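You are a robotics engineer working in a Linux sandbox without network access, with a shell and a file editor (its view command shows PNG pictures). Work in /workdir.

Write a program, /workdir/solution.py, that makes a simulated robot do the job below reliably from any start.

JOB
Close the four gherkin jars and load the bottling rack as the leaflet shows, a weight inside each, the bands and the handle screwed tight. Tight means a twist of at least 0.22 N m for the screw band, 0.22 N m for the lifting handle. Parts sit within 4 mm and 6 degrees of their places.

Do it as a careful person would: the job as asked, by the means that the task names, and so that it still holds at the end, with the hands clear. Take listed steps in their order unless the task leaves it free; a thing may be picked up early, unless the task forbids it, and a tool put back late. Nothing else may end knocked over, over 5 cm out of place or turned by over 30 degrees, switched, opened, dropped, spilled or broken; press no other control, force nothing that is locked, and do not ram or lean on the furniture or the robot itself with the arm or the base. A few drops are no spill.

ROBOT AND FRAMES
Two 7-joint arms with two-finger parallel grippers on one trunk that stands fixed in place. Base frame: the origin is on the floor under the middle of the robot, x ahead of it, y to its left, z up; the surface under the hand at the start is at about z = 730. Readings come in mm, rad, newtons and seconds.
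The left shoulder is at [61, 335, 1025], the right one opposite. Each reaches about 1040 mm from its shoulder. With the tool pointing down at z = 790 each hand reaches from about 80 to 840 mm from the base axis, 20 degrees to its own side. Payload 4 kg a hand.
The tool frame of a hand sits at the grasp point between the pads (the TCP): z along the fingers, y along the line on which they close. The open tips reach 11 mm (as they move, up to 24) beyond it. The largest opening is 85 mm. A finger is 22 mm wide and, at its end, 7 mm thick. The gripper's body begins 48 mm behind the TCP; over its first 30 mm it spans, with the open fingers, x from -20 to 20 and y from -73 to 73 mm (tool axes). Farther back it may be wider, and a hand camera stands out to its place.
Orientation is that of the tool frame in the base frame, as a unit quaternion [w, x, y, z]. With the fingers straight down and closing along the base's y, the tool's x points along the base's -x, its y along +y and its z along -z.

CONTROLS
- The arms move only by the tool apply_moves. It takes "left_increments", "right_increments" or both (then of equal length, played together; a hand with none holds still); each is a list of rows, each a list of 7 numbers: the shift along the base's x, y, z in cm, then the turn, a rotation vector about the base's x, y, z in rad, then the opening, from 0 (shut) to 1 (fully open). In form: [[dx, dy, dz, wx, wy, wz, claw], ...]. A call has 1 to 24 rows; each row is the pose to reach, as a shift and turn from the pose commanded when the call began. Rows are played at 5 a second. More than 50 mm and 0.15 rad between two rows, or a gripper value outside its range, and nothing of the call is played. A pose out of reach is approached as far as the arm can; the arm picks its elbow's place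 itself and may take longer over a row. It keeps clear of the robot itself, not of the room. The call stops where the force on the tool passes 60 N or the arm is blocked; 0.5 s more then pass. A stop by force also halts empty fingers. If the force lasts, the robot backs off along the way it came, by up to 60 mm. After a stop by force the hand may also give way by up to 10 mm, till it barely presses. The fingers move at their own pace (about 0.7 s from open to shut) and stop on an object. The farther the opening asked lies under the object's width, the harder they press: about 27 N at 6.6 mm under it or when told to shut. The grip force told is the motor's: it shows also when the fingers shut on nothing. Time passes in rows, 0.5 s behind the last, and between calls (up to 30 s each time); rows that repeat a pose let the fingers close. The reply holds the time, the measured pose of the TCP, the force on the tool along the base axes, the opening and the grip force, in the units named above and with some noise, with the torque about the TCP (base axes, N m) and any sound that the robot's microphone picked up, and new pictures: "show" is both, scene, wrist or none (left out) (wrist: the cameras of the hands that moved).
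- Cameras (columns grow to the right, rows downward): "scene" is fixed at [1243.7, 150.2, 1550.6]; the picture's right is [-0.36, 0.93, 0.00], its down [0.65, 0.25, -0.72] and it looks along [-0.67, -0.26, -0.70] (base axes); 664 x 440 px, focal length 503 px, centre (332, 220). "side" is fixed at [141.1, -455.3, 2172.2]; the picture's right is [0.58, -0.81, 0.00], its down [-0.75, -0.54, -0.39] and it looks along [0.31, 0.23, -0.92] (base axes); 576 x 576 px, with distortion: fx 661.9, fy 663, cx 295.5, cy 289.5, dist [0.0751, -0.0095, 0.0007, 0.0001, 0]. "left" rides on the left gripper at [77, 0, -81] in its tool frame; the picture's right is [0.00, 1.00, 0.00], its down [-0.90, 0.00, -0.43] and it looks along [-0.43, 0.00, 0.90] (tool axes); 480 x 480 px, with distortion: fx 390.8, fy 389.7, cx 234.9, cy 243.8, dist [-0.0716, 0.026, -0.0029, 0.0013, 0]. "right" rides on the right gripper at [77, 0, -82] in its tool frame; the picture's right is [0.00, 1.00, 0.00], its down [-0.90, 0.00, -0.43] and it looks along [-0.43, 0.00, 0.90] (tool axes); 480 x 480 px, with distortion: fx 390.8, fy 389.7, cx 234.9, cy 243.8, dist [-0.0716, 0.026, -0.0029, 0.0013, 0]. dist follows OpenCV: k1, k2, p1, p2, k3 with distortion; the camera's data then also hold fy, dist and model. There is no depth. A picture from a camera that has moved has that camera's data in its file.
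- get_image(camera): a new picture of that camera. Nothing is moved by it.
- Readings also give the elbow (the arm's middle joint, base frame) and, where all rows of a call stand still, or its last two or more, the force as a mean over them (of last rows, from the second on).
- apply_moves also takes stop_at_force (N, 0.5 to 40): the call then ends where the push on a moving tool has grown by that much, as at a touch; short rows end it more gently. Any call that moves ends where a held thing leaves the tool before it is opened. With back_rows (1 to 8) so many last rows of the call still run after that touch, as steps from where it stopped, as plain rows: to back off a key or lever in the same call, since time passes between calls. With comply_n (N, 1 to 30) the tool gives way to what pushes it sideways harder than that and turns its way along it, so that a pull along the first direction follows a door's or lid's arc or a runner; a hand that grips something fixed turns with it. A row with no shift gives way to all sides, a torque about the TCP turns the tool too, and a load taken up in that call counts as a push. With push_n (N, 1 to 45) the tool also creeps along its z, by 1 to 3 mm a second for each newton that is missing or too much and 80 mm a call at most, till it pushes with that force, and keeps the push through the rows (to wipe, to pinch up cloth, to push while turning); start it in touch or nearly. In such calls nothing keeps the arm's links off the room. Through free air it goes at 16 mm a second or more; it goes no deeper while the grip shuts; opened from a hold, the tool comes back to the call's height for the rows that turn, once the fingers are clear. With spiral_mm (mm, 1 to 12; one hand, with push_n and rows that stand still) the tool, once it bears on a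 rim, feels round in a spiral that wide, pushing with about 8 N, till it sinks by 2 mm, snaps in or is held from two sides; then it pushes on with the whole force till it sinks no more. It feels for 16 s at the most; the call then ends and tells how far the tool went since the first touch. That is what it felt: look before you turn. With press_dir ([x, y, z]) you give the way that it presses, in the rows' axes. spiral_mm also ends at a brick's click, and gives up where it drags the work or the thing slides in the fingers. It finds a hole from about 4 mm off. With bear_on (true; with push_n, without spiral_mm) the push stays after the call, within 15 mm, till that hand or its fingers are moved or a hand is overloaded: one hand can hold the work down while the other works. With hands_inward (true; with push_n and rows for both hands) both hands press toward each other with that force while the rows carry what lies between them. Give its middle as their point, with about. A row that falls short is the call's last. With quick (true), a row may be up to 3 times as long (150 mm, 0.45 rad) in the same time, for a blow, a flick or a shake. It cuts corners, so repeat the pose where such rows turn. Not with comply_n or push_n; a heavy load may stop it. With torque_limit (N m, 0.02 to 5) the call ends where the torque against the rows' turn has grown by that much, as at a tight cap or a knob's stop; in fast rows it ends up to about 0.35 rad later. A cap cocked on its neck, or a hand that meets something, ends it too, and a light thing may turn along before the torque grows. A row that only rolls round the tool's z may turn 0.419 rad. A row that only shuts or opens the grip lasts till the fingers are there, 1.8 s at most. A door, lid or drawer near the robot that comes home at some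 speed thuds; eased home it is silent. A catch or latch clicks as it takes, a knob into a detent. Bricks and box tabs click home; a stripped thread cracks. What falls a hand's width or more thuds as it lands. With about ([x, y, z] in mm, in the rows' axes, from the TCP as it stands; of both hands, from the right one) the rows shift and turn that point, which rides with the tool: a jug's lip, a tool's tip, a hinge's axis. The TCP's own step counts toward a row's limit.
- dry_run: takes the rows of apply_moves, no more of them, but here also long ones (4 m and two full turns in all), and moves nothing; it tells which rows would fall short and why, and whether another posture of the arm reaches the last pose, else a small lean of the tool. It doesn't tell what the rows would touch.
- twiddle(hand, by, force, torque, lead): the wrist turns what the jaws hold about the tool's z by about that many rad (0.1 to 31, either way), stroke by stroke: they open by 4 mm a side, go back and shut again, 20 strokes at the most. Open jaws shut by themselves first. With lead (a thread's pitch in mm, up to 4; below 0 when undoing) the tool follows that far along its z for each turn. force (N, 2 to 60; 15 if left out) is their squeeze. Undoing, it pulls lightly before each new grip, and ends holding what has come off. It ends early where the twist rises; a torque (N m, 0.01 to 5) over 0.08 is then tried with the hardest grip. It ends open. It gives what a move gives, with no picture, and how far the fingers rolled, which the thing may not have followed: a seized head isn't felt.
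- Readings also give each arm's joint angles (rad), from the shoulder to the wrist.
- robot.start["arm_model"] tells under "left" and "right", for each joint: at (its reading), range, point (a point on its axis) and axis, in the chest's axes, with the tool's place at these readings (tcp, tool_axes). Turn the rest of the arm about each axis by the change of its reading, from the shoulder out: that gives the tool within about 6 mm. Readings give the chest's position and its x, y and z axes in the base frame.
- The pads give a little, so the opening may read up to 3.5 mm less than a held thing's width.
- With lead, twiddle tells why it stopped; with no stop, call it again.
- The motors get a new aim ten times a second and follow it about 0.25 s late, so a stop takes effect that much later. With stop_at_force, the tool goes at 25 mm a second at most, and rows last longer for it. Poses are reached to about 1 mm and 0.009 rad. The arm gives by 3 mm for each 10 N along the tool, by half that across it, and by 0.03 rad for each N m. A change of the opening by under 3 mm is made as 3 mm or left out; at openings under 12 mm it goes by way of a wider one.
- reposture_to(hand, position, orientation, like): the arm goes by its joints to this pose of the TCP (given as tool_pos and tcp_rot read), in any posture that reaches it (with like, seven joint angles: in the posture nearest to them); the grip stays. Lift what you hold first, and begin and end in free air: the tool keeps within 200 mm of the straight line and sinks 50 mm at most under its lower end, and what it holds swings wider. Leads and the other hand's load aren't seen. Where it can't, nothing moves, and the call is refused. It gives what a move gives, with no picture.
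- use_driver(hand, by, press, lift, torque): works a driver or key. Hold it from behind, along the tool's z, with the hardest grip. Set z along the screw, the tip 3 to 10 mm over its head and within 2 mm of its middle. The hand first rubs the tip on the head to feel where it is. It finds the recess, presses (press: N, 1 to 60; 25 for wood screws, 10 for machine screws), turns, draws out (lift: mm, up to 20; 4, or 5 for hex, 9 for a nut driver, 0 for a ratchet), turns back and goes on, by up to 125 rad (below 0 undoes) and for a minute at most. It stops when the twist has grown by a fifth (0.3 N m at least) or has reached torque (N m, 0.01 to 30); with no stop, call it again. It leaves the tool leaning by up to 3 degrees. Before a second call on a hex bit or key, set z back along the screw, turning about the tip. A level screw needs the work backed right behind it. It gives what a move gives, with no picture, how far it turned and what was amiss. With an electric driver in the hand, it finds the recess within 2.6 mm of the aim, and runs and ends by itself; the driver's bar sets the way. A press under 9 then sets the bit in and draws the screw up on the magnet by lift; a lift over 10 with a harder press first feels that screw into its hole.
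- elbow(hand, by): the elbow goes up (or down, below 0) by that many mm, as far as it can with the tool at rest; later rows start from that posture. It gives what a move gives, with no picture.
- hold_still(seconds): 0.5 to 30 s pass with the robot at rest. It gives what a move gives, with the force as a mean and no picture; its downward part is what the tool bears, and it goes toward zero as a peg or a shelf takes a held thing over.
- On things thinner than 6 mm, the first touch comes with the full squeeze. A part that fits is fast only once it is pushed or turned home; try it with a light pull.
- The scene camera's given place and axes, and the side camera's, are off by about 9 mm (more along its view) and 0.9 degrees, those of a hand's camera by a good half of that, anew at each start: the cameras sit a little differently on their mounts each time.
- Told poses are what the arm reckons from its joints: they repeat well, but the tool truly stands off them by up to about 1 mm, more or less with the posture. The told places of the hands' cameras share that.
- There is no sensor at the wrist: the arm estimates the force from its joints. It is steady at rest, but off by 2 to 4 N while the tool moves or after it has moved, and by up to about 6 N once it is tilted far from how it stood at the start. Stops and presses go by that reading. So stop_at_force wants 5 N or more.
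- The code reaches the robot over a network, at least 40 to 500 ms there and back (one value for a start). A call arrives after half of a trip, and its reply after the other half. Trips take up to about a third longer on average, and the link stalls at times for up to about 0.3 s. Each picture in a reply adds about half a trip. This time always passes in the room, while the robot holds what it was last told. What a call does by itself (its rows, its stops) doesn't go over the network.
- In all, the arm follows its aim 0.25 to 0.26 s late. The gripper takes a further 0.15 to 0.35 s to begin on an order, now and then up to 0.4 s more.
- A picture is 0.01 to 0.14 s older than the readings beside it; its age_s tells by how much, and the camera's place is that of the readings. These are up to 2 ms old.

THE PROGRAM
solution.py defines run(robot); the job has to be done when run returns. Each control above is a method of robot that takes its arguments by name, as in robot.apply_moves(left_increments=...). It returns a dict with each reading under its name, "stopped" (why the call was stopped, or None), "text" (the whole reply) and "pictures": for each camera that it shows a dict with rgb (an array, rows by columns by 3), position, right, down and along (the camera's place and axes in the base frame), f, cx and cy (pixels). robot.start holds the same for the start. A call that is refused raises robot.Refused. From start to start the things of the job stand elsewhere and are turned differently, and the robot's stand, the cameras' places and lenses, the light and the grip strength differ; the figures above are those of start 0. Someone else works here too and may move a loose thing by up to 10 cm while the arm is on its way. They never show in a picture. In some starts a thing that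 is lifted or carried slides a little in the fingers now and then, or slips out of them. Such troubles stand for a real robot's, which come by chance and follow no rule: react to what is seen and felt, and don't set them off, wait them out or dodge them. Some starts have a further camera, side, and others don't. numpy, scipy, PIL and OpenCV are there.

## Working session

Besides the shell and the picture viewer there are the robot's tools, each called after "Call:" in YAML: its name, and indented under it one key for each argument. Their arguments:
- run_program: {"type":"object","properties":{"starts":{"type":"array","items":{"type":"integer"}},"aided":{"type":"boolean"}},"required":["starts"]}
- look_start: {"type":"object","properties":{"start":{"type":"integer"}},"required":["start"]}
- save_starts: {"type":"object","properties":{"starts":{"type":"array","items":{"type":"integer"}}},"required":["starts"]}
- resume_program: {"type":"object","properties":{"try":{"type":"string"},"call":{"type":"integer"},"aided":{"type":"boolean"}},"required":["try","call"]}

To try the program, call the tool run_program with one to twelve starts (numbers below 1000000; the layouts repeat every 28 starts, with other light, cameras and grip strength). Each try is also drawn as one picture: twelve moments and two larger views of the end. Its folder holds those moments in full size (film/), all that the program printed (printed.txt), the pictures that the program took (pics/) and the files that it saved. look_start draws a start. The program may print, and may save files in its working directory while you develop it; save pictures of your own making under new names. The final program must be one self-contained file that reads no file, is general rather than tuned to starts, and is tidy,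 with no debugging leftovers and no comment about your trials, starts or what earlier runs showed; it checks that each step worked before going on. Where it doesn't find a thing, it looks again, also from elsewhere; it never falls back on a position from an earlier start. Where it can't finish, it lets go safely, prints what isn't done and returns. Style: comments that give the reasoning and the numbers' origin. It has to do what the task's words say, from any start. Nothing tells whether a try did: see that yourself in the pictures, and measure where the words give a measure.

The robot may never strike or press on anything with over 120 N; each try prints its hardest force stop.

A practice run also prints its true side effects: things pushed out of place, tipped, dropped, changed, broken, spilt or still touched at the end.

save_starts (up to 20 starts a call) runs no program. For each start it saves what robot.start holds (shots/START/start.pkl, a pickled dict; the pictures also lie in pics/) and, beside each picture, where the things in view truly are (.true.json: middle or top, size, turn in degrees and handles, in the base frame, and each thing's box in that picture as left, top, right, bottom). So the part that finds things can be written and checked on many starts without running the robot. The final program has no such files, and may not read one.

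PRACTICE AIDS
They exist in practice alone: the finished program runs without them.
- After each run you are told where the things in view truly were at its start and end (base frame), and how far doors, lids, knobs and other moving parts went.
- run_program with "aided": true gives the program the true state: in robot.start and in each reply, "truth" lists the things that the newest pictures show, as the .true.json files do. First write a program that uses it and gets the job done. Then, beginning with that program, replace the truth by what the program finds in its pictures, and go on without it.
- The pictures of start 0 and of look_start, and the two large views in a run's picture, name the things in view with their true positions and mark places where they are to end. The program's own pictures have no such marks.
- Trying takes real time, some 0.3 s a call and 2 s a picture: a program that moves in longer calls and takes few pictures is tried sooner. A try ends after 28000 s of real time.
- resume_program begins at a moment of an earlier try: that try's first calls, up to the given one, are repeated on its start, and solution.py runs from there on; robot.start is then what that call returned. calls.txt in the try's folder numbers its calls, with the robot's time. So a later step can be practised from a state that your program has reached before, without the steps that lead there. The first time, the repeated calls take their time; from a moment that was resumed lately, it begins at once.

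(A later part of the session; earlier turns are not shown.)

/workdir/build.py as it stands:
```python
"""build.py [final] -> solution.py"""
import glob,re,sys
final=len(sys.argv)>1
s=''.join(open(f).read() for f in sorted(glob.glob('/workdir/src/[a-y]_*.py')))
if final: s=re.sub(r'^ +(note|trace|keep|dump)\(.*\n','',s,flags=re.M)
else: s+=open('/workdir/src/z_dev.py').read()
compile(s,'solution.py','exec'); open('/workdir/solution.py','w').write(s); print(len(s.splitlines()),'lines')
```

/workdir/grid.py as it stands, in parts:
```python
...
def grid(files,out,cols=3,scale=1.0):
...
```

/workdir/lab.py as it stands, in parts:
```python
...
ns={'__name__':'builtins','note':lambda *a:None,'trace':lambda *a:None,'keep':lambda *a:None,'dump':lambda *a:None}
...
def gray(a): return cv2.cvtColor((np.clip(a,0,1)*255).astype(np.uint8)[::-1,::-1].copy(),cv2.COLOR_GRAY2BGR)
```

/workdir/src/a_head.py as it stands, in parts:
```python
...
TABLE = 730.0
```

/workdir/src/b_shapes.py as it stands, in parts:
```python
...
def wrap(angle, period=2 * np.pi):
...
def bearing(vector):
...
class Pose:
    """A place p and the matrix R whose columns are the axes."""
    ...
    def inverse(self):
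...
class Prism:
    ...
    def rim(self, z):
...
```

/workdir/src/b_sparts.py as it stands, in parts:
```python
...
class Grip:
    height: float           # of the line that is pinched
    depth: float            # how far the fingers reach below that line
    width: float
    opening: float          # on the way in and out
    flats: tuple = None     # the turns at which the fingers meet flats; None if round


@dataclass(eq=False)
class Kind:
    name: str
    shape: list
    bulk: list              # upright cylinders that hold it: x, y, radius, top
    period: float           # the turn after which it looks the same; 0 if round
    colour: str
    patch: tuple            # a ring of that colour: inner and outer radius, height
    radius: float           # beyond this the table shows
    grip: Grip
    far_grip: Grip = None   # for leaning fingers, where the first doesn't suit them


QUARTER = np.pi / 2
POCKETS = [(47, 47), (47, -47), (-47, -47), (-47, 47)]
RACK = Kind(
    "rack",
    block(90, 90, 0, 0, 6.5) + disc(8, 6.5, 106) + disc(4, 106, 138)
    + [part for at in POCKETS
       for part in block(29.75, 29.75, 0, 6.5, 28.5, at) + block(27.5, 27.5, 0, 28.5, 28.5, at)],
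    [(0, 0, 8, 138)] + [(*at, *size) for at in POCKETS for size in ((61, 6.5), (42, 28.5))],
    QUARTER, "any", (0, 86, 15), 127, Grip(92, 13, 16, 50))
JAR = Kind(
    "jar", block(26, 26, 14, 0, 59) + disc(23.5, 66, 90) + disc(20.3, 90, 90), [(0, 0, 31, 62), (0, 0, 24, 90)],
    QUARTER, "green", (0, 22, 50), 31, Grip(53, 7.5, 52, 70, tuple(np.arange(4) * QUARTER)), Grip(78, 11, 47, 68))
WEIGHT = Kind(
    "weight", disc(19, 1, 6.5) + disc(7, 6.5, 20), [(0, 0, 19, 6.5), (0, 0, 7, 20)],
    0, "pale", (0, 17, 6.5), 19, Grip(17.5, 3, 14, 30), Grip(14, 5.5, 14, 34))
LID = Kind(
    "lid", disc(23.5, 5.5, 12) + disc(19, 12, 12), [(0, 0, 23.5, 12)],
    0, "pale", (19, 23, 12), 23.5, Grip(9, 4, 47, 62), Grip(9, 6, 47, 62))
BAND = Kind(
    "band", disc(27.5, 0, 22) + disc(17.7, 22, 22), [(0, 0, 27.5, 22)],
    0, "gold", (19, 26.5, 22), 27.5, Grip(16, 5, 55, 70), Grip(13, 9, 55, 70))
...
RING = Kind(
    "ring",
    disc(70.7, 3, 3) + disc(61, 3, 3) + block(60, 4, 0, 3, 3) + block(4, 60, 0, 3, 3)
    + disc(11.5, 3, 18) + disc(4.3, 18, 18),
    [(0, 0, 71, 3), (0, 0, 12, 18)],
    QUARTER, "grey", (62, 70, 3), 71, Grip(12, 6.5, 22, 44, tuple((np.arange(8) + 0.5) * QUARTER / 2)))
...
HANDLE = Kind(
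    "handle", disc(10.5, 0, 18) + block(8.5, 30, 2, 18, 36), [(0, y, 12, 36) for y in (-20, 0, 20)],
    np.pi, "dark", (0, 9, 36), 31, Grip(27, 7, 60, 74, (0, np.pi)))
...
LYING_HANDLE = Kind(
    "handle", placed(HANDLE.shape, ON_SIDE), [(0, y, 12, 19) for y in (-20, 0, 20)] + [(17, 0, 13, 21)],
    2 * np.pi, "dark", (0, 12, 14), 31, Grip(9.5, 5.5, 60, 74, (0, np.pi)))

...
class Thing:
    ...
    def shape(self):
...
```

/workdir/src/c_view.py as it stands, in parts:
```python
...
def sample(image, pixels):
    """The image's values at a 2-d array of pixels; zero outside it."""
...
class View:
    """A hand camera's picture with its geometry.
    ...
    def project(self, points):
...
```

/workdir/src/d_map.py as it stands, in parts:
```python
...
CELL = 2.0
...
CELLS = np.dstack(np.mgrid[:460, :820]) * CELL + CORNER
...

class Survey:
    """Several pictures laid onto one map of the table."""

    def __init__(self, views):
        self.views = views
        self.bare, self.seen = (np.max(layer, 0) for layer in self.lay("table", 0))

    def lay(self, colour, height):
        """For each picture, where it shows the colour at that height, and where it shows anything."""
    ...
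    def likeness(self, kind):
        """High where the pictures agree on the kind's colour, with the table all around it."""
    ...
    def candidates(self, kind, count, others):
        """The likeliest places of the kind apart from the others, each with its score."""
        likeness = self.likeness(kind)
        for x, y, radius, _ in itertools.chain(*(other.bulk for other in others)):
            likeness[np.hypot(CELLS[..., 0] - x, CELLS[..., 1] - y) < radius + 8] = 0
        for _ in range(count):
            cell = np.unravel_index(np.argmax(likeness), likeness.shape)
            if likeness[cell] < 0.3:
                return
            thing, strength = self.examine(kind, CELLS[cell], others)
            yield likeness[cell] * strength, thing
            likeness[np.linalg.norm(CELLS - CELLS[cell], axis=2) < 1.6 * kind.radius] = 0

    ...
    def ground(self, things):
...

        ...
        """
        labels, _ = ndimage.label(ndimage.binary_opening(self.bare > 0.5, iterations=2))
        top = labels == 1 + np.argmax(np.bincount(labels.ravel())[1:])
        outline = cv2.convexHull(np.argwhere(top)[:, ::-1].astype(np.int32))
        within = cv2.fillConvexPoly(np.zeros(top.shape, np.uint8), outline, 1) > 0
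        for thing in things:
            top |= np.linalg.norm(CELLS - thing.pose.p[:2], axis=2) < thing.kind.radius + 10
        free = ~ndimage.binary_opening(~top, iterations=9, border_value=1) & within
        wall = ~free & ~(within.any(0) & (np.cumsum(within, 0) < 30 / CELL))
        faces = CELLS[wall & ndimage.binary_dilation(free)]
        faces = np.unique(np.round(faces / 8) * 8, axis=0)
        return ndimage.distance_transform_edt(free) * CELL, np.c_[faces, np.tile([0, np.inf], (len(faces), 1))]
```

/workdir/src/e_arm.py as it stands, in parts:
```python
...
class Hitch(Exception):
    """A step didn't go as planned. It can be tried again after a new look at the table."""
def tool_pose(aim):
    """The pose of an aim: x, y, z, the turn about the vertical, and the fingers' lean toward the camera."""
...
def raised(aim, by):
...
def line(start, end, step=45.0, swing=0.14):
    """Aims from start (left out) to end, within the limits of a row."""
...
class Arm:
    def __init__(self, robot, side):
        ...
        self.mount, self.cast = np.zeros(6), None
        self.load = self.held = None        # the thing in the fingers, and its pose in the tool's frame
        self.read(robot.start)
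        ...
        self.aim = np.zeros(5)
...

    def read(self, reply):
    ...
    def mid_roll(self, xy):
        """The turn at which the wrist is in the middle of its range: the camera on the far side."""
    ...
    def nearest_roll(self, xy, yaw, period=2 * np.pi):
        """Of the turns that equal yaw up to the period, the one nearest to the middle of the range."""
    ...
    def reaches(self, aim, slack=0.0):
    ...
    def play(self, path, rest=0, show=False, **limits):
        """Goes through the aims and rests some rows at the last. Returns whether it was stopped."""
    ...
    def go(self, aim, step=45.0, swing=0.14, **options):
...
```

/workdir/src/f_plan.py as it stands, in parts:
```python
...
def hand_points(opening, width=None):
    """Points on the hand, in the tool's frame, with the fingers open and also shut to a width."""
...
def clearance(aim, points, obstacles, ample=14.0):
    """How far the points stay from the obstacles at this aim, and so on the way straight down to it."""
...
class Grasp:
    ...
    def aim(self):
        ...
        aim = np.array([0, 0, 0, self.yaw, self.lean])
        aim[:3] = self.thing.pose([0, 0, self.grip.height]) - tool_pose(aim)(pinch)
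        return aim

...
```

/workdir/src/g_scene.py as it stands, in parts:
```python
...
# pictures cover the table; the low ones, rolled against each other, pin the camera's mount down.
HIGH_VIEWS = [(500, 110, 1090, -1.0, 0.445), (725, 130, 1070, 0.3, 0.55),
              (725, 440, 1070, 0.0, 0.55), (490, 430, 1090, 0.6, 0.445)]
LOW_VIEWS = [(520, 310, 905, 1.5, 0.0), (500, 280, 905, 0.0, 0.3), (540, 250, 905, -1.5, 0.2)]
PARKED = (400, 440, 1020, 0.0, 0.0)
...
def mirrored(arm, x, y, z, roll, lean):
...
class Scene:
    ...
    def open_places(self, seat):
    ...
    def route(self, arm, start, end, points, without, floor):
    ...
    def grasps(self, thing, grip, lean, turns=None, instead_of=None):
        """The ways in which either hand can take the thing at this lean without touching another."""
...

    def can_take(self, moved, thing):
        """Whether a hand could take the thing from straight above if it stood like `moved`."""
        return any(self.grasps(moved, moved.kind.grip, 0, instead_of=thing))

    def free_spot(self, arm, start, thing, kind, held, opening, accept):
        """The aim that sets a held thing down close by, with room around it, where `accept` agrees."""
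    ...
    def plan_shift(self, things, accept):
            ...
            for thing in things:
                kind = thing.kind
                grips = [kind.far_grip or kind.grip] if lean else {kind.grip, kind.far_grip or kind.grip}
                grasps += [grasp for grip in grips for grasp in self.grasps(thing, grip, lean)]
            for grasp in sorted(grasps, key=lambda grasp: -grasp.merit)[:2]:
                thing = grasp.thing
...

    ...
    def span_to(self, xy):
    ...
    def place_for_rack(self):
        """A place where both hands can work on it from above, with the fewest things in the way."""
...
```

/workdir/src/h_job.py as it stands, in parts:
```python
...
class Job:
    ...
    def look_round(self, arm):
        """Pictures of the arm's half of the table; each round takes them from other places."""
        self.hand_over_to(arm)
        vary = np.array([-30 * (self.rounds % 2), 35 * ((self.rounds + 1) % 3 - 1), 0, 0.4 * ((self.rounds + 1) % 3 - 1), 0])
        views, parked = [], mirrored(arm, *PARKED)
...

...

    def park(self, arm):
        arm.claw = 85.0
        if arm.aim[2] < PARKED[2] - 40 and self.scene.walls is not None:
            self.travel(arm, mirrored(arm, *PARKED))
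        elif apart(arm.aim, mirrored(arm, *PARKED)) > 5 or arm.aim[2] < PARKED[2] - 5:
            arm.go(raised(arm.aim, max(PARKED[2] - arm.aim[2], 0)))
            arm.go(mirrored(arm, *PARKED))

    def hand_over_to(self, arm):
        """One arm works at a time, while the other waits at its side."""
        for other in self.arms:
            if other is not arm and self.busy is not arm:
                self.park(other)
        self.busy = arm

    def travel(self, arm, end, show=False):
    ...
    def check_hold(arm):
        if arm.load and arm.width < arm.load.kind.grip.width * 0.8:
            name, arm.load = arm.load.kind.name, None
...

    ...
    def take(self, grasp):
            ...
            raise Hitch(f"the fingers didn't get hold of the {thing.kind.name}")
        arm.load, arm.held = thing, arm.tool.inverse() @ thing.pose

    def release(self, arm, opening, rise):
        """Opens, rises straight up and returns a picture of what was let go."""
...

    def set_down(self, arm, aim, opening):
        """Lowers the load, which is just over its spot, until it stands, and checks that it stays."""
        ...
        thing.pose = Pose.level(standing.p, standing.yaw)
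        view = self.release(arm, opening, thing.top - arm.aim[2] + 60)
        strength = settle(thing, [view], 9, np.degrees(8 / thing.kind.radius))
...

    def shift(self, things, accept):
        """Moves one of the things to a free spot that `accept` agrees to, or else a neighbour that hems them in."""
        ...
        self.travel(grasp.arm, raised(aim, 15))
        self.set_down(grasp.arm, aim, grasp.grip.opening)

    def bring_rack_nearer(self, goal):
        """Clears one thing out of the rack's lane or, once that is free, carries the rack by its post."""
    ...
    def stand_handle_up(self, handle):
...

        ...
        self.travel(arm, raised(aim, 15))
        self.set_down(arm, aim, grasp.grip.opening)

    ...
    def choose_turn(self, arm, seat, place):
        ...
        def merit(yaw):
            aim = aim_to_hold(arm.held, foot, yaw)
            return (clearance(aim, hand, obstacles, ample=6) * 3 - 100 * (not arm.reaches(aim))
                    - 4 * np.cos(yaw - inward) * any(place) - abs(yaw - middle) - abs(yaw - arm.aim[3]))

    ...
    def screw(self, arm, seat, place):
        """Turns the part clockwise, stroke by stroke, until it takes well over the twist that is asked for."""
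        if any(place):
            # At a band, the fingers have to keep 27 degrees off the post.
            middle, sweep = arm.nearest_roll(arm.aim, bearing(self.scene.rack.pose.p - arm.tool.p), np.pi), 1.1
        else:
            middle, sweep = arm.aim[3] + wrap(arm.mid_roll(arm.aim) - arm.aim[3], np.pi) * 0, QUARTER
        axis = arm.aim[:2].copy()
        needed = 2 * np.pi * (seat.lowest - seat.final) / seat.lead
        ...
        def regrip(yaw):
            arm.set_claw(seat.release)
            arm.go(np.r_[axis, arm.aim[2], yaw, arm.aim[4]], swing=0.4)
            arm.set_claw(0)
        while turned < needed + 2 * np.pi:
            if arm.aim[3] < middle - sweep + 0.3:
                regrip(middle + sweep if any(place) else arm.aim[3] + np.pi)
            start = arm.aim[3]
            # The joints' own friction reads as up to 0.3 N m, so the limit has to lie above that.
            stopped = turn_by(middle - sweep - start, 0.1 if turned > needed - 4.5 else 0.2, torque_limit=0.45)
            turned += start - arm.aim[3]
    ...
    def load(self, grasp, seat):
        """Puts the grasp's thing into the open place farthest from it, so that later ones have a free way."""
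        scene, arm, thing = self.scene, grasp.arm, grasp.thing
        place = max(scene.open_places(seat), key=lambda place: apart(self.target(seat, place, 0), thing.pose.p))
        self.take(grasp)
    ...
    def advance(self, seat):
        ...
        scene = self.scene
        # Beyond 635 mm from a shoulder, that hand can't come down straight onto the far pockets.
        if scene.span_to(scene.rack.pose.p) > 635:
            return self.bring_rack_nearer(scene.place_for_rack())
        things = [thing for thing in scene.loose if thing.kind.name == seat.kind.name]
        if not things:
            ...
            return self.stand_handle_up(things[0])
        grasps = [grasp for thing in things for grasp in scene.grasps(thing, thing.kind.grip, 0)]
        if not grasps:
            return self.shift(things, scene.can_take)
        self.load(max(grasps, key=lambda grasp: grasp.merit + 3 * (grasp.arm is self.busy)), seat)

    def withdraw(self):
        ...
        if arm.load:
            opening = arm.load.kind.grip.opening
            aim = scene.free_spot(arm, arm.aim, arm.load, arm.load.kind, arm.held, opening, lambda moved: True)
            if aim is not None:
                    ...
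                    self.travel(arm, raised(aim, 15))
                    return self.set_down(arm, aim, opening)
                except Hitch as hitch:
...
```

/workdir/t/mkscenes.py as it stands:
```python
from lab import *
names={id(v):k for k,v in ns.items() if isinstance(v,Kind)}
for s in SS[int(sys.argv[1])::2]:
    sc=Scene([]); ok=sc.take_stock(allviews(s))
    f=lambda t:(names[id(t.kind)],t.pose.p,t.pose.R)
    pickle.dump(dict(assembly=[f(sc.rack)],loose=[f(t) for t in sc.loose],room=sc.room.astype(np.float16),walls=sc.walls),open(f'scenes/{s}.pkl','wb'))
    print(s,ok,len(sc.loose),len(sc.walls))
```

```bash
cd /workdir; cat >> lab.py <<'EOF'
def drawscene(d,k=0.5):
    im=gray(np.minimum(d['room'].astype(float),40)/80+0.2); im=cv2.resize(im,None,fx=2*k,fy=2*k)
    P=lambda x,y:(int((820-y)*k),int((1120-x)*k))
    for w in d['walls']: cv2.circle(im,P(*w[:2]),1,(0,0,255),-1)
    col=dict(RACK=(255,255,255),JAR=(0,200,0),WEIGHT=(180,220,255),LID=(255,255,0),BAND=(0,200,255),RING=(255,0,255),LYING_HANDLE=(0,0,0),HANDLE=(0,0,0))
    for n,p,R in d['assembly']+d['loose']:
        for b in Thing(ns[n],Pose(p,R)).bulk: cv2.circle(im,P(*b[:2]),int(b[2]*k),col[n],1)
    return im
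EOF
python3 -c "
from lab import *
grid.grid([drawscene(pickle.load(open(f'scenes/{s}.pkl','rb')),.45) for s in (9,25,2,3)],'/tmp/g.png',2)"
```

```text
(no output)
```

View /tmp/g.png

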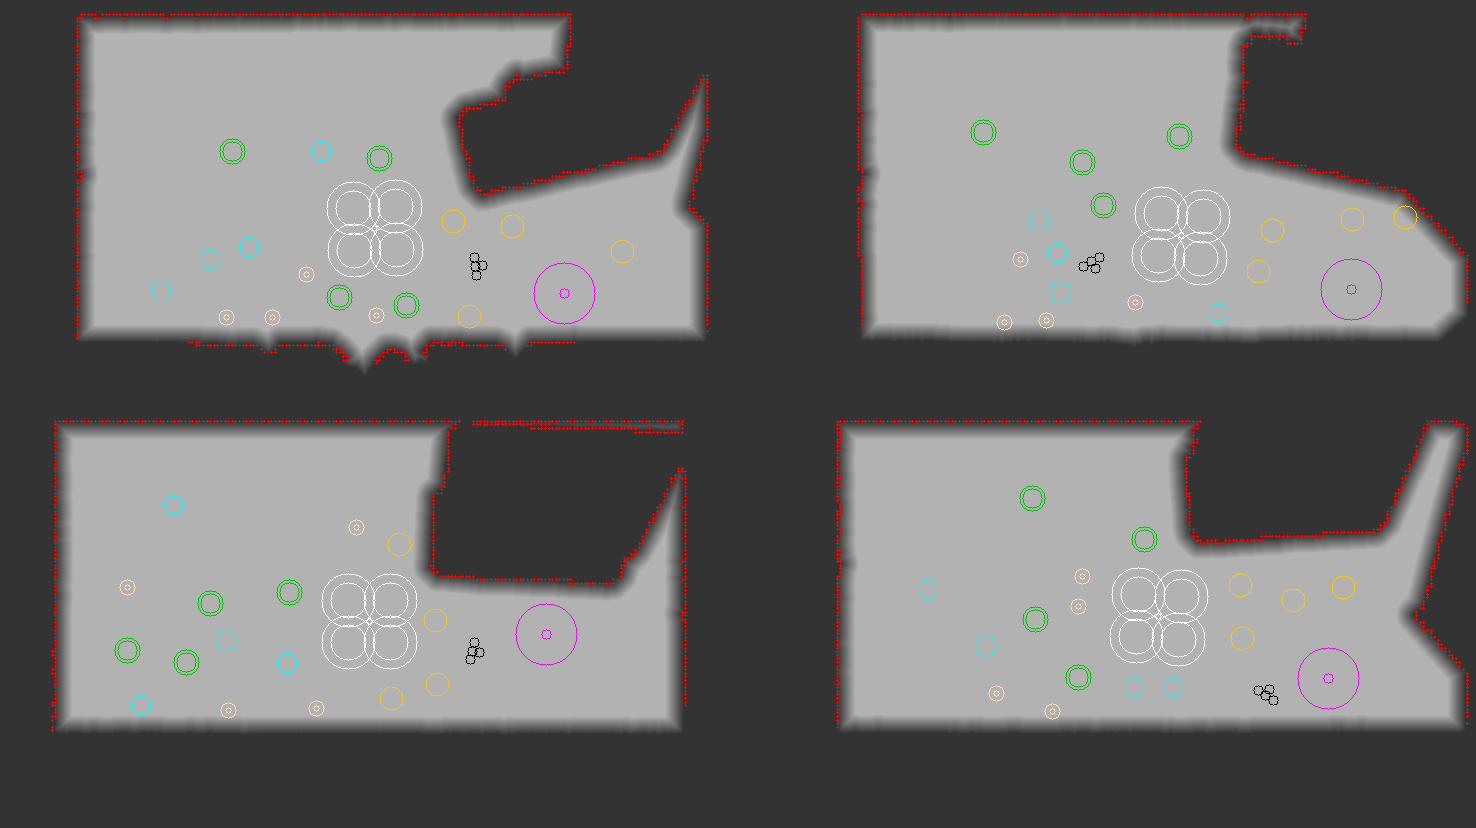

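```bash
cd /workdir; python3 - <<'EOF'
s=open('/workdir/src/d_map.py').read()
i=s.index("        labels, _ = ndimage.label")
s=s[:i]+'''        labels, _ = ndimage.label(ndimage.binary_opening(self.bare > 0.5, iterations=2))
        top = labels == 1 + np.argmax(np.bincount(labels.ravel())[1:])
        # The near edge is straight, so a wide median rids it of notches and of bluish patches on the floor.
        beside = top.any(0)
        edge = np.zeros(len(beside))
        edge[beside] = ndimage.median_filter(top.argmax(0)[beside], 301)
        inward = (np.arange(len(top))[:, None] - edge) * CELL
        for thing in things:
            top |= covered(thing, 2)
        free = ~ndimage.binary_opening(~top, iterations=9, border_value=1) & (inward > 0) & beside
        faces = CELLS[~free & ((inward > 30) | ~beside) & ndimage.binary_dilation(free)]
        faces = np.unique(np.round(faces / 8) * 8, axis=0)
        return ndimage.distance_transform_edt(free) * CELL, np.c_[faces, np.tile([0, np.inf], (len(faces), 1))]
'''
s=s.replace('''        for x, y, radius, _ in itertools.chain(*(other.bulk for other in others)):
            likeness[np.hypot(CELLS[..., 0] - x, CELLS[..., 1] - y) < radius + 8] = 0
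''','''        for other in others:
            likeness[covered(other, 8)] = 0
''')
s=s.replace('''class Survey:''','''def covered(thing, margin):
    """The cells under a thing or within the margin of it."""
    return np.any([np.hypot(CELLS[..., 0] - x, CELLS[..., 1] - y) < radius + margin for x, y, radius, _ in thing.bulk], 0)


class Survey:''')
open('/workdir/src/d_map.py','w').write(s)
s=open('/workdir/src/b_sparts.py').read()
s=s.replace('''None if round
''','''None if round
    ahead: float = 0.0      # of the part's origin, along its x
''')
s=s.replace('''(0, 12, 14), 31, Grip(9.5, 5.5, 60, 74, (0, np.pi)))''','''(0, 12, 14), 31, Grip(9.5, 5.5, 60, 74, (0, np.pi)),
    Grip(10, 6, 36, 52, (QUARTER, -QUARTER), 9))''')
s=s.replace('''    far_grip: Grip = None   # for leaning fingers, where the first doesn't suit them''','''    other_grip: Grip = None     # for fetching it, where the first doesn't get at it''')
s=s.replace('''[(0, 0, 8, 138)] + [(*at, *size) for at in POCKETS for size in ((61, 6.5), (42, 28.5))],''','''[(0, 0, 8, 138)] + [(*at, 42, 28.5) for at in POCKETS] + [(x, y, 42, 7) for x in (-60, 0, 60) for y in (-60, 0, 60)],''')
open('/workdir/src/b_sparts.py','w').write(s)
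s=open('/workdir/src/f_plan.py').read()
s=s.replace("self.thing.pose([0, 0, self.grip.height])","self.thing.pose([self.grip.ahead, 0, self.grip.height])")
open('/workdir/src/f_plan.py','w').write(s)
s=open('/workdir/src/g_scene.py').read()
s=s.replace('''                kind = thing.kind
                grips = [kind.far_grip or kind.grip] if lean else {kind.grip, kind.far_grip or kind.grip}
                grasps += [grasp for grip in grips for grasp in self.grasps(thing, grip, lean)]
''','''                grasps += [grasp for grip in thing.kind.grips(lean) for grasp in self.grasps(thing, grip, lean)]
''')
open('/workdir/src/g_scene.py','w').write(s)
s=open('/workdir/src/b_sparts.py').read()
s=s.replace('''where the first doesn't get at it
''','''where the first doesn't get at it

    def grips(self, lean):
        """A round part's first grip is too shallow for leaning fingers."""
        return [grip for grip in (self.other_grip, self.grip) if grip and (grip is self.other_grip or grip.flats or not lean)]
''')
open('/workdir/src/b_sparts.py','w').write(s)
EOF
cat > t/cover.py <<'EOF'
from lab import *
st=pickle.load(open('shots/0/start.pkl','rb')); a=Arm(type('R',(),{'start':st})(),'left'); pic=st['pictures']['left']
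cam=a.tool.inverse()@View(pic,a.tool,85,np.zeros(6)).told
def mk(pose):
    aim=mirrored(a,*pose); t=tool_pose(aim); c=t@cam
    p=dict(pic,position=c.p,right=c.R[:,0],down=c.R[:,1],along=c.R[:,2]); print(pose,a.reaches(aim),'ymax',t(hand_points(85))[:,1].max().round(),'zmin',t(hand_points(85))[:,2].min().round())
    return View(p,t,85,np.zeros(6))
ims=[]
for P in ([(500, 110, 1090, -1.0, 0.445), (725, 130, 1070, 0.3, 0.55),(725, 440, 1070, 0.0, 0.55), (490, 430, 1090, 0.6, 0.445)],
          [(470, 120, 1090, -1.0, 0.445), (730, 110, 1070, 0.3, 0.6),(720, 400, 1070, 0.3, 0.6), (600, 430, 1090, 1.3, 0.6),(440, 400, 1090, 1.0, 0.445)]):
    g=np.dstack([CELLS,np.full(CELLS.shape[:2],745)])
    n=sum(sample(v.open,v.project(g)) for v in map(mk,P)); n=n+n[:,::-1]
    im=gray(n/5); cv2.rectangle(im,(20,(1120-960)//2),(800,(1120-300)//2),(0,0,255)); ims.append(im)
grid.grid(ims,'/tmp/g.png',2,.7)
EOF
python3 t/cover.py
```

```text
(500, 110, 1090, -1.0, 0.445) True ymax 305.0 zmin 1075.0
(725, 130, 1070, 0.3, 0.55) True ymax 206.0 zmin 1055.0
(725, 440, 1070, 0.0, 0.55) True ymax 515.0 zmin 1055.0
(490, 430, 1090, 0.6, 0.445) True ymax 485.0 zmin 1075.0
(470, 120, 1090, -1.0, 0.445) True ymax 315.0 zmin 1075.0
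(730, 110, 1070, 0.3, 0.6) True ymax 186.0 zmin 1055.0
(720, 400, 1070, 0.3, 0.6) True ymax 469.0 zmin 1055.0
(600, 430, 1090, 1.3, 0.6) True ymax 469.0 zmin 1075.0
(440, 400, 1090, 1.0, 0.445) True ymax 458.0 zmin 1075.0
```

View /tmp/g.png

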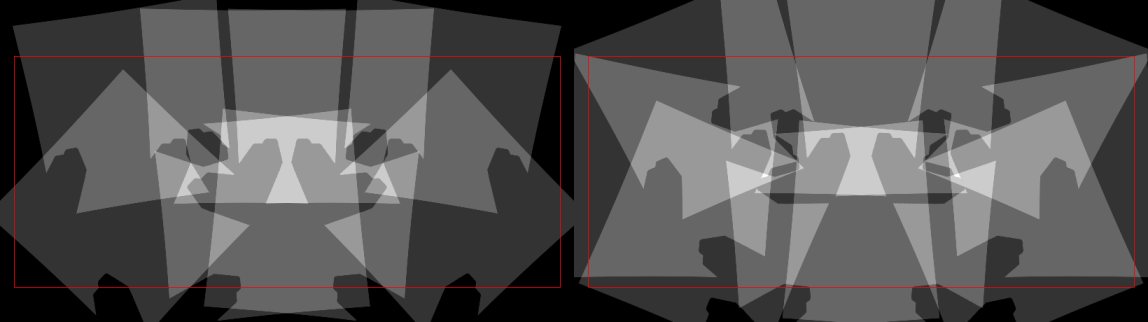

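```bash
cd /workdir; python3 - <<'EOF'
s=open('/workdir/src/g_scene.py').read()
i=s.index("HIGH_VIEWS"); j=s.index("LOW_VIEWS")
s=s[:i]+'''HIGH_VIEWS = [(470, 120, 1090, -1.0, 0.445), (730, 110, 1070, 0.3, 0.6), (720, 400, 1070, 0.3, 0.6),
              (600, 430, 1090, 1.3, 0.6), (440, 400, 1090, 1.0, 0.445)]
'''+s[j:]
s=s.replace("[(520, 310, 905, 1.5, 0.0), (500, 280, 905, 0.0, 0.3), (540, 250, 905, -1.5, 0.2)]","[(510, 310, 905, 1.5, 0.0), (480, 290, 905, 0.0, 0.2), (520, 260, 905, -1.5, 0.2)]")
open('/workdir/src/g_scene.py','w').write(s)
s=open('/workdir/src/e_arm.py').read()
s=s.replace("self.load = self.held = None        # the thing in the fingers, and its pose in the tool's frame","self.load = self.grip = self.held = None    # the thing in the fingers, and its pose in the tool's frame")
open('/workdir/src/e_arm.py','w').write(s)
s=open('/workdir/src/h_job.py').read()
s=s.replace("arm.width < arm.load.kind.grip.width * 0.8","arm.width < arm.grip.width - 6")
s=s.replace("arm.load, arm.held = thing, arm.tool.inverse() @ thing.pose","arm.load, arm.grip, arm.held = thing, grip, arm.tool.inverse() @ thing.pose")
s=s.replace("def set_down(self, arm, aim, opening):","def set_down(self, arm, aim):").replace("view = self.release(arm, opening, thing.top - arm.aim[2] + 60)","view = self.release(arm, arm.grip.opening, thing.top - arm.aim[2] + 60)")
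s=s.replace("self.set_down(grasp.arm, aim, grasp.grip.opening)","self.set_down(grasp.arm, aim)").replace("self.set_down(arm, aim, grasp.grip.opening)","self.set_down(arm, aim)")
s=s.replace('''            opening = arm.load.kind.grip.opening
            aim = scene.free_spot(arm, arm.aim, arm.load, arm.load.kind, arm.held, opening, lambda moved: True)''','''            aim = scene.free_spot(arm, arm.aim, arm.load, arm.load.kind, arm.held, arm.grip.opening, lambda moved: True)''').replace("return self.set_down(arm, aim, opening)","return self.set_down(arm, aim)")
i=s.index("    def park("); j=s.index("    def hand_over_to")
s=s[:i]+'''    def park(self, arm):
        """Takes the open hand out of the way; with no known route, it rises first."""
        arm.claw, parked = 85.0, mirrored(arm, *PARKED)
        if np.abs(arm.aim - parked).max() < 0.1:
            return
        path = None
        if self.scene.walls is not None:
            path = self.scene.route(arm, arm.aim, parked, hand_points(85), None, TABLE + 150)
        if path is None:
            high = raised(arm.aim, max(parked[2] - arm.aim[2], 0))
            path = [*line(arm.aim, high), *line(high, parked)]
        if arm.play(path):
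            raise Hitch("the hand was stopped on its way aside")

'''+s[j:]
s=s.replace('''            if other is not arm and self.busy is not arm:
                self.park(other)
''','''            if other is not arm:
                self.park(other)
''')
s=s.replace('''        self.hand_over_to(arm)
        vary''','''        self.hand_over_to(arm)
        vary''')
s=s.replace('''        if any(place):
            # At a band, the fingers have to keep 27 degrees off the post.
            middle, sweep = arm.nearest_roll(arm.aim, bearing(self.scene.rack.pose.p - arm.tool.p), np.pi), 1.1
        else:
            middle, sweep = arm.aim[3] + wrap(arm.mid_roll(arm.aim) - arm.aim[3], np.pi) * 0, QUARTER
''','''        middle, sweep = arm.mid_roll(arm.aim), QUARTER
        if any(place):
            # At a band, the fingers have to keep 27 degrees off the post.
            middle, sweep = arm.aim[3] + wrap(bearing(self.scene.rack.pose.p - arm.tool.p) - arm.aim[3], np.pi), 1.1
''')
s=s.replace('''            if arm.aim[3] < middle - sweep + 0.3:
                regrip(middle + sweep if any(place) else arm.aim[3] + np.pi)
''','''            if arm.aim[3] < middle - sweep + 0.02:
                regrip(arm.aim[3] + 2 * sweep)
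''')
s=s.replace("0.1 if turned > needed - 4.5 else 0.2, torque_limit","0.132, torque_limit").replace("arm.go(np.r_[axis, arm.aim[2], yaw, arm.aim[4]], swing=0.4)","arm.go(np.r_[axis, arm.aim[2], yaw, 0])")
s=s.replace('''            return (clearance(aim, hand, obstacles, ample=6) * 3 - 100 * (not arm.reaches(aim))
''','''            # A band's strokes lie about the line to the post, and all of them have to be within the wrist's range.
            strokes = yaw + wrap(inward - yaw, np.pi) if seat.kind is BAND else middle
            return (clearance(aim, hand, obstacles, ample=6) * 3 - 100 * (not arm.reaches(aim) or abs(strokes - middle) > 1.65)
''')
open('/workdir/src/h_job.py','w').write(s)
EOF
(python3 t/mkscenes.py 0 & python3 t/mkscenes.py 1; wait) | tr '\n' ';'; echo; (python3 t/t3.py 1 2 3 7 12 14 > /tmp/o1 2>&1 & python3 t/t3.py 17 23 25 6 9 13 > /tmp/o2 2>&1; wait); cat /tmp/o1 /tmp/o2 | cut -c1-300; python3 build.py
```

```text
2 True 18 554;7 True 18 514;14 True 18 411;23 True 18 415;6 True 18 454;13 True 18 384;1 True 18 438;3 True 18 456;12 True 18 428;17 True 18 428;25 True 18 403;9 True 18 492;
1 ok 3s rows 1593 calls 186 [800. -82.] [570.   0.] jR0* hR0* jL0* RACKR24 jL24* wL35* hR50*
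2 ok 3s rows 1575 calls 186 [660.  -1.] [560. -10.] bR0* RACKR12 wL35* lL35* bR24* hR0* hR50*
3 ok 3s rows 1745 calls 206 [ 670. -115.] [550. -30.] lR0* lR0* jL0* RACKR0 jR24* jL35* wL12* hR0* hR50*
7 ok 3s rows 1510 calls 178 [772.  89.] [550.  20.] jL0* wL0* RACKL12 jL24* lL12* hR50*
12 ok 3s rows 1601 calls 188 [ 661. -102.] [530. -50.] bR0* RACKR0 jL24* wR24* lR12* lL12* hR50*
14 ok 3s rows 1633 calls 194 [ 704. -103.] [580.   0.] lL0* lL0* lL0* RACKR0 jL24* jL45* bR12* hR50*
17 ok 3s rows 1698 calls 200 [819.  33.] [600.   0.] wL0* wR0* hR0* bL0* RACKL24 jL12* lL12* hL50*
23 ok 3s rows 1778 calls 214 [714.  -8.] [570.   0.] wR0* wR0* lL0* RACKR12 jL12* jL12* lL12* bL35* hR0* hR50*
25 ok 3s rows 1670 calls 194 [ 596. -165.] [ 490. -100.] wR0* RACKR0 jL12* jL12* jR24* bR45* hL12* hL50*
6 ok 2s rows 1501 calls 179 [630.   1.] [570.   0.] RACKL0 jL12* wL12* wL12* bL24* hR50*
9 ok 3s rows 1659 calls 199 [612. -13.] [570.   0.] jR0* jL0* RACKR0 jL12* jR24* lL12* hR0* hR50*
13 ok 3s rows 1642 calls 191 [ 553. -123.] [520. -60.] lL0* RACKR0 jL24* wL24* wL24* hR0* hR50*
1451 lines
```

```bash
cd /workdir; python3 - <<'EOF'
s=open('/workdir/src/g_scene.py').read()
s=s.replace('''    def can_take(self, moved, thing):
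        """Whether a hand could take the thing from straight above if it stood like `moved`."""
        return any(self.grasps(moved, moved.kind.grip, 0, instead_of=thing))
''','''    def can_take(self, moved, thing, arms=None):
        """Whether one of the arms could take the thing from straight above if it stood like `moved`."""
        return any(grasp.arm in (arms or self.arms) for grasp in self.grasps(moved, moved.kind.grip, 0, instead_of=thing))

    def places_for(self, arm, seat):
        """The seat's open places over which this hand can stand upright, a finger's length above the rim."""
        points = {place: self.rack.pose([*place, seat.entry + 60]) for place in self.open_places(seat)}
        return [place for place, point in points.items() if arm.reaches(np.r_[point, arm.mid_roll(point), 0])]
''')
open('/workdir/src/g_scene.py','w').write(s)
s=open('/workdir/src/h_job.py').read()
s=s.replace("place = max(scene.open_places(seat), key","place = max(scene.places_for(arm, seat), key")
i=s.index("        # Beyond 635"); j=s.index("        things = [thing for thing in scene.loose if thing.kind.name")
s=s[:i]+'''        # Beyond 635 mm from a shoulder, that hand can't come straight down onto the far pockets.
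        if scene.span_to(scene.rack.pose.p) > 635:
            goal = scene.place_for_rack()
            if scene.span_to(goal) < scene.span_to(scene.rack.pose.p) - 15:
                return self.bring_rack_nearer(goal)
'''+s[j:]
s=s.replace('''        grasps = [grasp for thing in things for grasp in scene.grasps(thing, thing.kind.grip, 0)]
        if not grasps:
            return self.shift(things, scene.can_take)
''','''        arms = [arm for arm in self.arms if scene.places_for(arm, seat)]
        if not arms:
            raise Hitch("neither hand reaches the rack")
        grasps = [grasp for thing in things for grasp in scene.grasps(thing, thing.kind.grip, 0) if grasp.arm in arms]
        if not grasps:
            return self.shift(things, lambda moved, thing: scene.can_take(moved, thing, arms))
''')
open('/workdir/src/h_job.py','w').write(s)
EOF
python3 t/t3.py 17 25; python3 build.py
```

```text
17 ok 3s rows 1698 calls 200 [819.  33.] [600.   0.] wL0* wR0* hR0* bL0* RACKL24 jL12* lL12* hL50*
25 ok 3s rows 1670 calls 194 [ 596. -165.] [ 490. -100.] wR0* RACKR0 jL12* jL12* jR24* bR45* hL12* hL50*
1461 lines
```

Call:
run_program:
  starts: [0,1]

```text
start 0: the program ran to its end; ended at 498 s after 161 calls; force stops 0; side effects: none; picture: runs/014_start0/film.png
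truly, at the start (base frame, mm): bottling rack middle [519.0, -120.0, 799.0], turned 88.0 degrees; square gherkin jar middle [624.0, 374.0, 775.0], turned 163.0 degrees; pickle weight middle [395.0, 230.0, 740.0], turned -73.0 degrees; glass lid middle [352.0, 307.0, 736.0], turned 178.0 degrees; square gherkin jar middle [724.0, -77.0, 775.0], turned -79.0 degrees; pickle weight middle [362.0, 110.0, 740.0], turned -123.0 degrees; glass lid middle [524.0, 294.0, 736.0], turned -13.0 degrees; square gherkin jar middle [742.0, 59.0, 775.0], turned -74.0 degrees; pickle weight middle [382.0, -16.0, 740.0], turned -157.0 degrees; glass lid middle [438.0, 68.0, 736.0], turned 91.0 degrees; square gherkin jar middle [817.0, 188.0, 775.0], turned 109.0 degrees; pickle weight middle [693.0, 287.0, 740.0], turned -150.0 degrees; glass lid middle [614.0, 252.0, 736.0], turned -89.0 degrees; hold-down ring middle [432.0, -439.0, 739.0], turned 166.0 degrees; screw band middle [372.0, -103.0, 741.0], turned -4.0 degrees; screw band middle [692.0, -289.0, 741.0], turned 37.0 degrees
truly, at the end (base frame, mm): bottling rack middle [512.0, -80.0, 799.0], turned 85.0 degrees; square gherkin jar middle [462.0, -123.0, 782.0], turned 175.0 degrees; pickle weight middle [556.0, -132.0, 809.0], turned 11.0 degrees; glass lid middle [352.0, 307.0, 736.0], turned 178.0 degrees; square gherkin jar middle [471.0, -28.0, 782.0], turned -95.0 degrees; pickle weight middle [362.0, 110.0, 740.0], turned -123.0 degrees; glass lid middle [524.0, 294.0, 736.0], turned -13.0 degrees; square gherkin jar middle [556.0, -131.0, 782.0], turned -96.0 degrees; pickle weight middle [564.0, -37.0, 809.0], turned 87.0 degrees; glass lid middle [438.0, 68.0, 736.0], turned 91.0 degrees; square gherkin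 jar middle [564.0, -37.0, 782.0], turned -5.0 degrees; pickle weight middle [693.0, 287.0, 740.0], turned -150.0 degrees; glass lid middle [614.0, 252.0, 736.0], turned -89.0 degrees; hold-down ring middle [432.0, -439.0, 739.0], turned 166.0 degrees; screw band middle [372.0, -103.0, 741.0], turned -4.0 degrees; screw band middle [692.0, -289.0, 741.0], turned 37.0 degrees
Hitch: the weight isn't seen in its place
Hitch: the weight isn't seen in its place
Hitch: the hand didn't arrive
Hitch: the hand didn't arrive
Not done: 2 x weight, 4 x lid, 4 x band, 1 x ring, 1 x handle

start 1: the program ran to its end; ended at 592 s after 189 calls; force stops 0; side effects: none; picture: runs/014_start1/film.png
truly, at the start (base frame, mm): bottling rack middle [799.0, -82.0, 799.0], turned 97.0 degrees; square gherkin jar middle [468.0, -21.0, 775.0], turned 106.0 degrees; pickle weight middle [451.0, -199.0, 740.0], turned -166.0 degrees; glass lid middle [480.0, 225.0, 736.0], turned -142.0 degrees; square gherkin jar middle [641.0, 50.0, 775.0], turned 97.0 degrees; pickle weight middle [621.0, 141.0, 740.0], turned -26.0 degrees; glass lid middle [560.0, -250.0, 736.0], turned 50.0 degrees; square gherkin jar middle [841.0, 273.0, 775.0], turned -144.0 degrees; pickle weight middle [655.0, 250.0, 740.0], turned -27.0 degrees; glass lid middle [560.0, 221.0, 736.0], turned 78.0 degrees; square gherkin jar middle [740.0, 366.0, 775.0], turned 56.0 degrees; pickle weight middle [881.0, 109.0, 740.0], turned 170.0 degrees; glass lid middle [592.0, 374.0, 736.0], turned -39.0 degrees; hold-down ring middle [470.0, -447.0, 739.0], turned -169.0 degrees; screw band middle [693.0, -289.0, 741.0], turned 72.0 degrees; screw band middle [447.0, -308.0, 741.0], turned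 74.0 degrees
truly, at the end (base frame, mm): bottling rack middle [582.0, 1.0, 799.0], turned 94.0 degrees; square gherkin jar middle [632.0, -42.0, 782.0], turned -176.0 degrees; pickle weight middle [627.0, 51.0, 809.0], turned 69.0 degrees; glass lid middle [480.0, 225.0, 736.0], turned -142.0 degrees; square gherkin jar middle [539.0, -49.0, 782.0], turned 94.0 degrees; pickle weight middle [658.0, 112.0, 744.0], turned -2.0 degrees; glass lid middle [560.0, -250.0, 736.0], turned 50.0 degrees; square gherkin jar middle [626.0, 51.0, 782.0], turned 94.0 degrees; pickle weight middle [540.0, -48.0, 809.0], turned 9.0 degrees; glass lid middle [560.0, 221.0, 736.0], turned 78.0 degrees; square gherkin jar middle [532.0, 45.0, 782.0], turned 94.0 degrees; pickle weight middle [881.0, 109.0, 740.0], turned 170.0 degrees; glass lid middle [592.0, 374.0, 736.0], turned -39.0 degrees; hold-down ring middle [470.0, -447.0, 739.0], turned -169.0 degrees; screw band middle [693.0, -289.0, 741.0], turned 72.0 degrees; screw band middle [447.0, -308.0, 741.0], turned 74.0 degrees
Hitch: the rack couldn't be carried
Hitch: the weight isn't seen in its place
Hitch: the weight isn't seen in its place
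Hitch: the hand didn't arrive
While setting it down: the hand didn't arrive
Hitch: the hand didn't arrive
Not done: 2 x weight, 4 x lid, 4 x band, 1 x ring, 1 x handle
```

```bash
cd /workdir; cut -c1-170 runs/014_start0/notes.txt | grep -v "find\|scene"; echo; cut -c1-170 runs/014_start1/notes.txt | grep -v "find\|scene" | grep -v "rack 0\|placed jar"
```

```text
13 39 mount left [ 0.92  6.69  7.1  -1.03  2.79 -0.13] 0.15
22 67 mount right [-4.87  0.54 -0.18 -0.74  1.42  0.3 ] 0.13
23 84 look rack right 0.7 [ 516.9 -120.1] [-0.3 -0.9] 0.3 lean 0 merit 8.9
30 100 rack 0.7 [ 1.27 -0.5 ] -3.65
32 109 look jar left 0.59 [624.7 374.8] [-0.1  0.4] 0.2 lean 0 merit 7.6
36 122 load jar 0.43 [ 0.46 -1.11  0.  ] 0.0 slid 0.47 [ 0.2 -0.   0.7] 0.6
36 122 rack 0.58 [1.46 1.77] 0.47
37 125 insert jar (-47, 47) try 0 proud 0.1
39 129 rack 0.59 [ 0.63 -0.25] -0.08
39 129 placed jar 0.57 [ 0.32 -0.14] in rack [-47.1  46.7]
41 141 look jar right 0.66 [722.4 -76.6] [-0.3  0.3] -0.5 lean 12 merit 6.8
47 153 down jar 0.66 [0.3 0.1] 0.2
48 155 look jar right 0.66 [ 700.6 -139.5] [0.3 0.4] -1.5 lean 0 merit 7.2
51 165 load jar 0.43 [-0.98  0.35  0.  ] -0.0 slid 0.45 [-0.1  0.   0.7] 0.7
51 165 rack 0.64 [-1.87 -1.35] -0.09
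52 169 insert jar (47, 47) try 0 proud 0.3
54 172 rack 0.65 [0.62 0.37] -0.33
54 172 placed jar 0.59 [0.39 0.26] in rack [47.3 46.6]
56 183 look jar left 0.66 [742.   59.5] [ 0.9 -0.7] 0.2 lean 12 merit 6.7
62 194 down jar 0.65 [1.3 0.7] 2.6
63 197 look jar left 0.66 [681.2  80.8] [-0.1  0.1] -0.2 lean 0 merit 5.9
66 207 load jar 0.43 [-0.74 -0.39  0.  ] 0.0 slid 0.45 [0.1 0.  0.7] 0.5
66 207 rack 0.64 [0.52 1.25] -0.09
67 210 insert jar (-47, -47) try 0 proud 0.1
69 214 rack 0.62 [ 0.38 -0.12] -0.0
69 214 placed jar 0.55 [0.58 0.14] in rack [-46.8 -47.6]
70 219 look jar left 0.59 [816.6 189.2] [-0.8 -0.3] -0.2 lean 24 merit 6.1
76 232 down jar 0.58 [-0.1  0.7] 1.5
77 234 look jar left 0.67 [700.1 181. ] [0.2 0.4] -2.2 lean 0 merit 6.2
80 246 load jar 0.42 [-1.38 -0.77  0.  ] 0.0 slid 0.48 [-0.1 -0.   0.6] 1.0
80 246 rack 0.6 [ 0.47 -0.42] 0.0
81 249 insert jar (47, -47) try 0 proud -0.1
83 252 rack 0.61 [ 0.25 -0.13] -0.17
83 252 placed jar 0.59 [0.17 0.14] in rack [ 47.2 -47.2]
84 257 look weight left 0.62 [395.2 230.9] [0. 0.] 0.0 lean 0 merit 10.3
87 267 load weight 0.55 [ 0.58 -0.16  0.  ] 0.0 slid 0.57 [-0.2  0.  -0.9] 1.7
87 267 rack 0.64 [-0.83 -0.1 ] 0.25
88 269 insert weight (-47, -47) try 0 proud -0.6
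90 272 rack 0.63 [0.62 0.12] -0.0
90 272 placed weight 0.0 [-0.36  0.5 ] in rack [-46.3 -47.2]
90 272 HITCH the weight isn't seen in its place
106 326 look weight right 0.69 [381.  -15.9] [ 0.  -0.6] 0.0 lean 0 merit 11.2
109 336 load weight 0.61 [0.34 1.11 0.  ] -0.0 slid 0.63 [-0.3  0.   1. ] 1.2
109 336 rack 0.61 [-0.57 -0.78] -0.06
110 338 insert weight (47, -47) try 0 proud 0.6
112 341 rack 0.61 [ 0.   -0.12] -0.0
112 341 placed weight 0.0 [0.04 0.14] in rack [ 47.3 -47.2]
112 341 HITCH the weight isn't seen in its place
129 394 HITCH the hand didn't arrive
158 490 HITCH the hand didn't arrive

13 39 mount left [-0.2   2.77 -1.43  0.67  0.84 -0.13] 0.16
22 67 mount right [ 0.5   0.7   8.73 -0.9   1.21  1.06] 0.16
23 84 look jar right 0.64 [468.8 -21.2] [0.3 0.4] 1.8 lean 0 merit 8.8
29 97 down jar 0.66 [ 1.2 -0.7] -0.2
30 101 look handle right 0.56 [584.3 -79.5] [-0.4 -0.5] -1.7 lean 0 merit 7.7
36 114 down handle 0.52 [-0.4  2.2] -1.7
38 123 look jar left 0.59 [642.   50.3] [-0.4  0.5] 2.2 lean 0 merit 7.3
44 136 down jar 0.6 [ 0.5 -0.5] -0.6
46 146 look rack right 0.7 [799.1 -81.3] [0.  0.8] -0.3 lean 24 merit 6.2
50 159 HITCH the rack couldn't be carried
78 260 look rack right 0.7 [622.3 -11.7] [-0.   0.1] 0.2 lean 0 merit 9.2
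86 279 look jar right 0.67 [461.3 139.4] [0.7 0. ] 0.9 lean 0 merit 6.6
89 290 load jar 0.48 [-1.9   0.81 -0.  ] 0.0 slid 0.52 [ 1.6 -0.   1. ] 2.2
90 294 insert jar (47, -47) try 0 proud 0.1
94 307 look jar left 0.64 [700.3 159.4] [-0.1  0. ] 0.3 lean 0 merit 6.6
97 319 load jar 0.43 [-0.46  0.69  0.  ] -0.0 slid 0.48 [-0.4 -0.   1.1] 0.9
98 322 insert jar (-47, -47) try 0 proud 0.1
101 331 look jar left 0.62 [740.1 365.7] [-0.2  0.2] 0.9 lean 0 merit 5.9
104 341 load jar 0.4 [-1.   -0.56 -0.  ] -0.0 slid 0.41 [ 0.4 -0.   6.8] 4.9
105 344 insert jar (-47, 47) try 0 proud -0.3
108 352 look jar left 0.6 [841.5 272.7] [-0.6  0.3] -0.9 lean 24 merit 6.0
114 364 down jar 0.57 [ 1.2 -0.8] 5.2
115 367 look jar left 0.65 [721.2 319.3] [0.1 0.1] 0.6 lean 0 merit 6.0
118 378 load jar 0.45 [ 0.7  -0.04  0.  ] -0.0 slid 0.49 [ 0.5  0.  -1. ] 1.2
119 381 insert jar (47, 47) try 0 proud -0.4
122 389 look weight left 0.64 [655.6 249.9] [0.1 1.4] 0.0 lean 0 merit 7.9
125 398 load weight 0.54 [-0.12 -0.    0.  ] 0.0 slid 0.57 [ 0.9 -0.  -2.2] 1.6
126 400 insert weight (-47, -47) try 0 proud 0.1
128 403 placed weight 0.0 [-0.15  0.  ] in rack [-46.6 -46.9]
128 403 HITCH the weight isn't seen in its place
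144 456 look weight right 0.68 [ 451.8 -198.9] [0.  0.3] 0.0 lean 0 merit 11.7
147 466 load weight 0.62 [-0.28 -0.3   0.  ] -0.0 slid 0.64 [-1.2  0.   2.5] 1.0
148 468 insert weight (47, 47) try 0 proud -0.8
150 471 placed weight 0.0 [ 0.33 -0.33] in rack [47.1 46.3]
150 471 HITCH the weight isn't seen in its place
166 525 look weight left 0.64 [621.2 140.4] [0.1 0.9] 0.0 lean 0 merit 12.4
169 531 HITCH the hand didn't arrive
186 584 HITCH the hand didn't arrive
```

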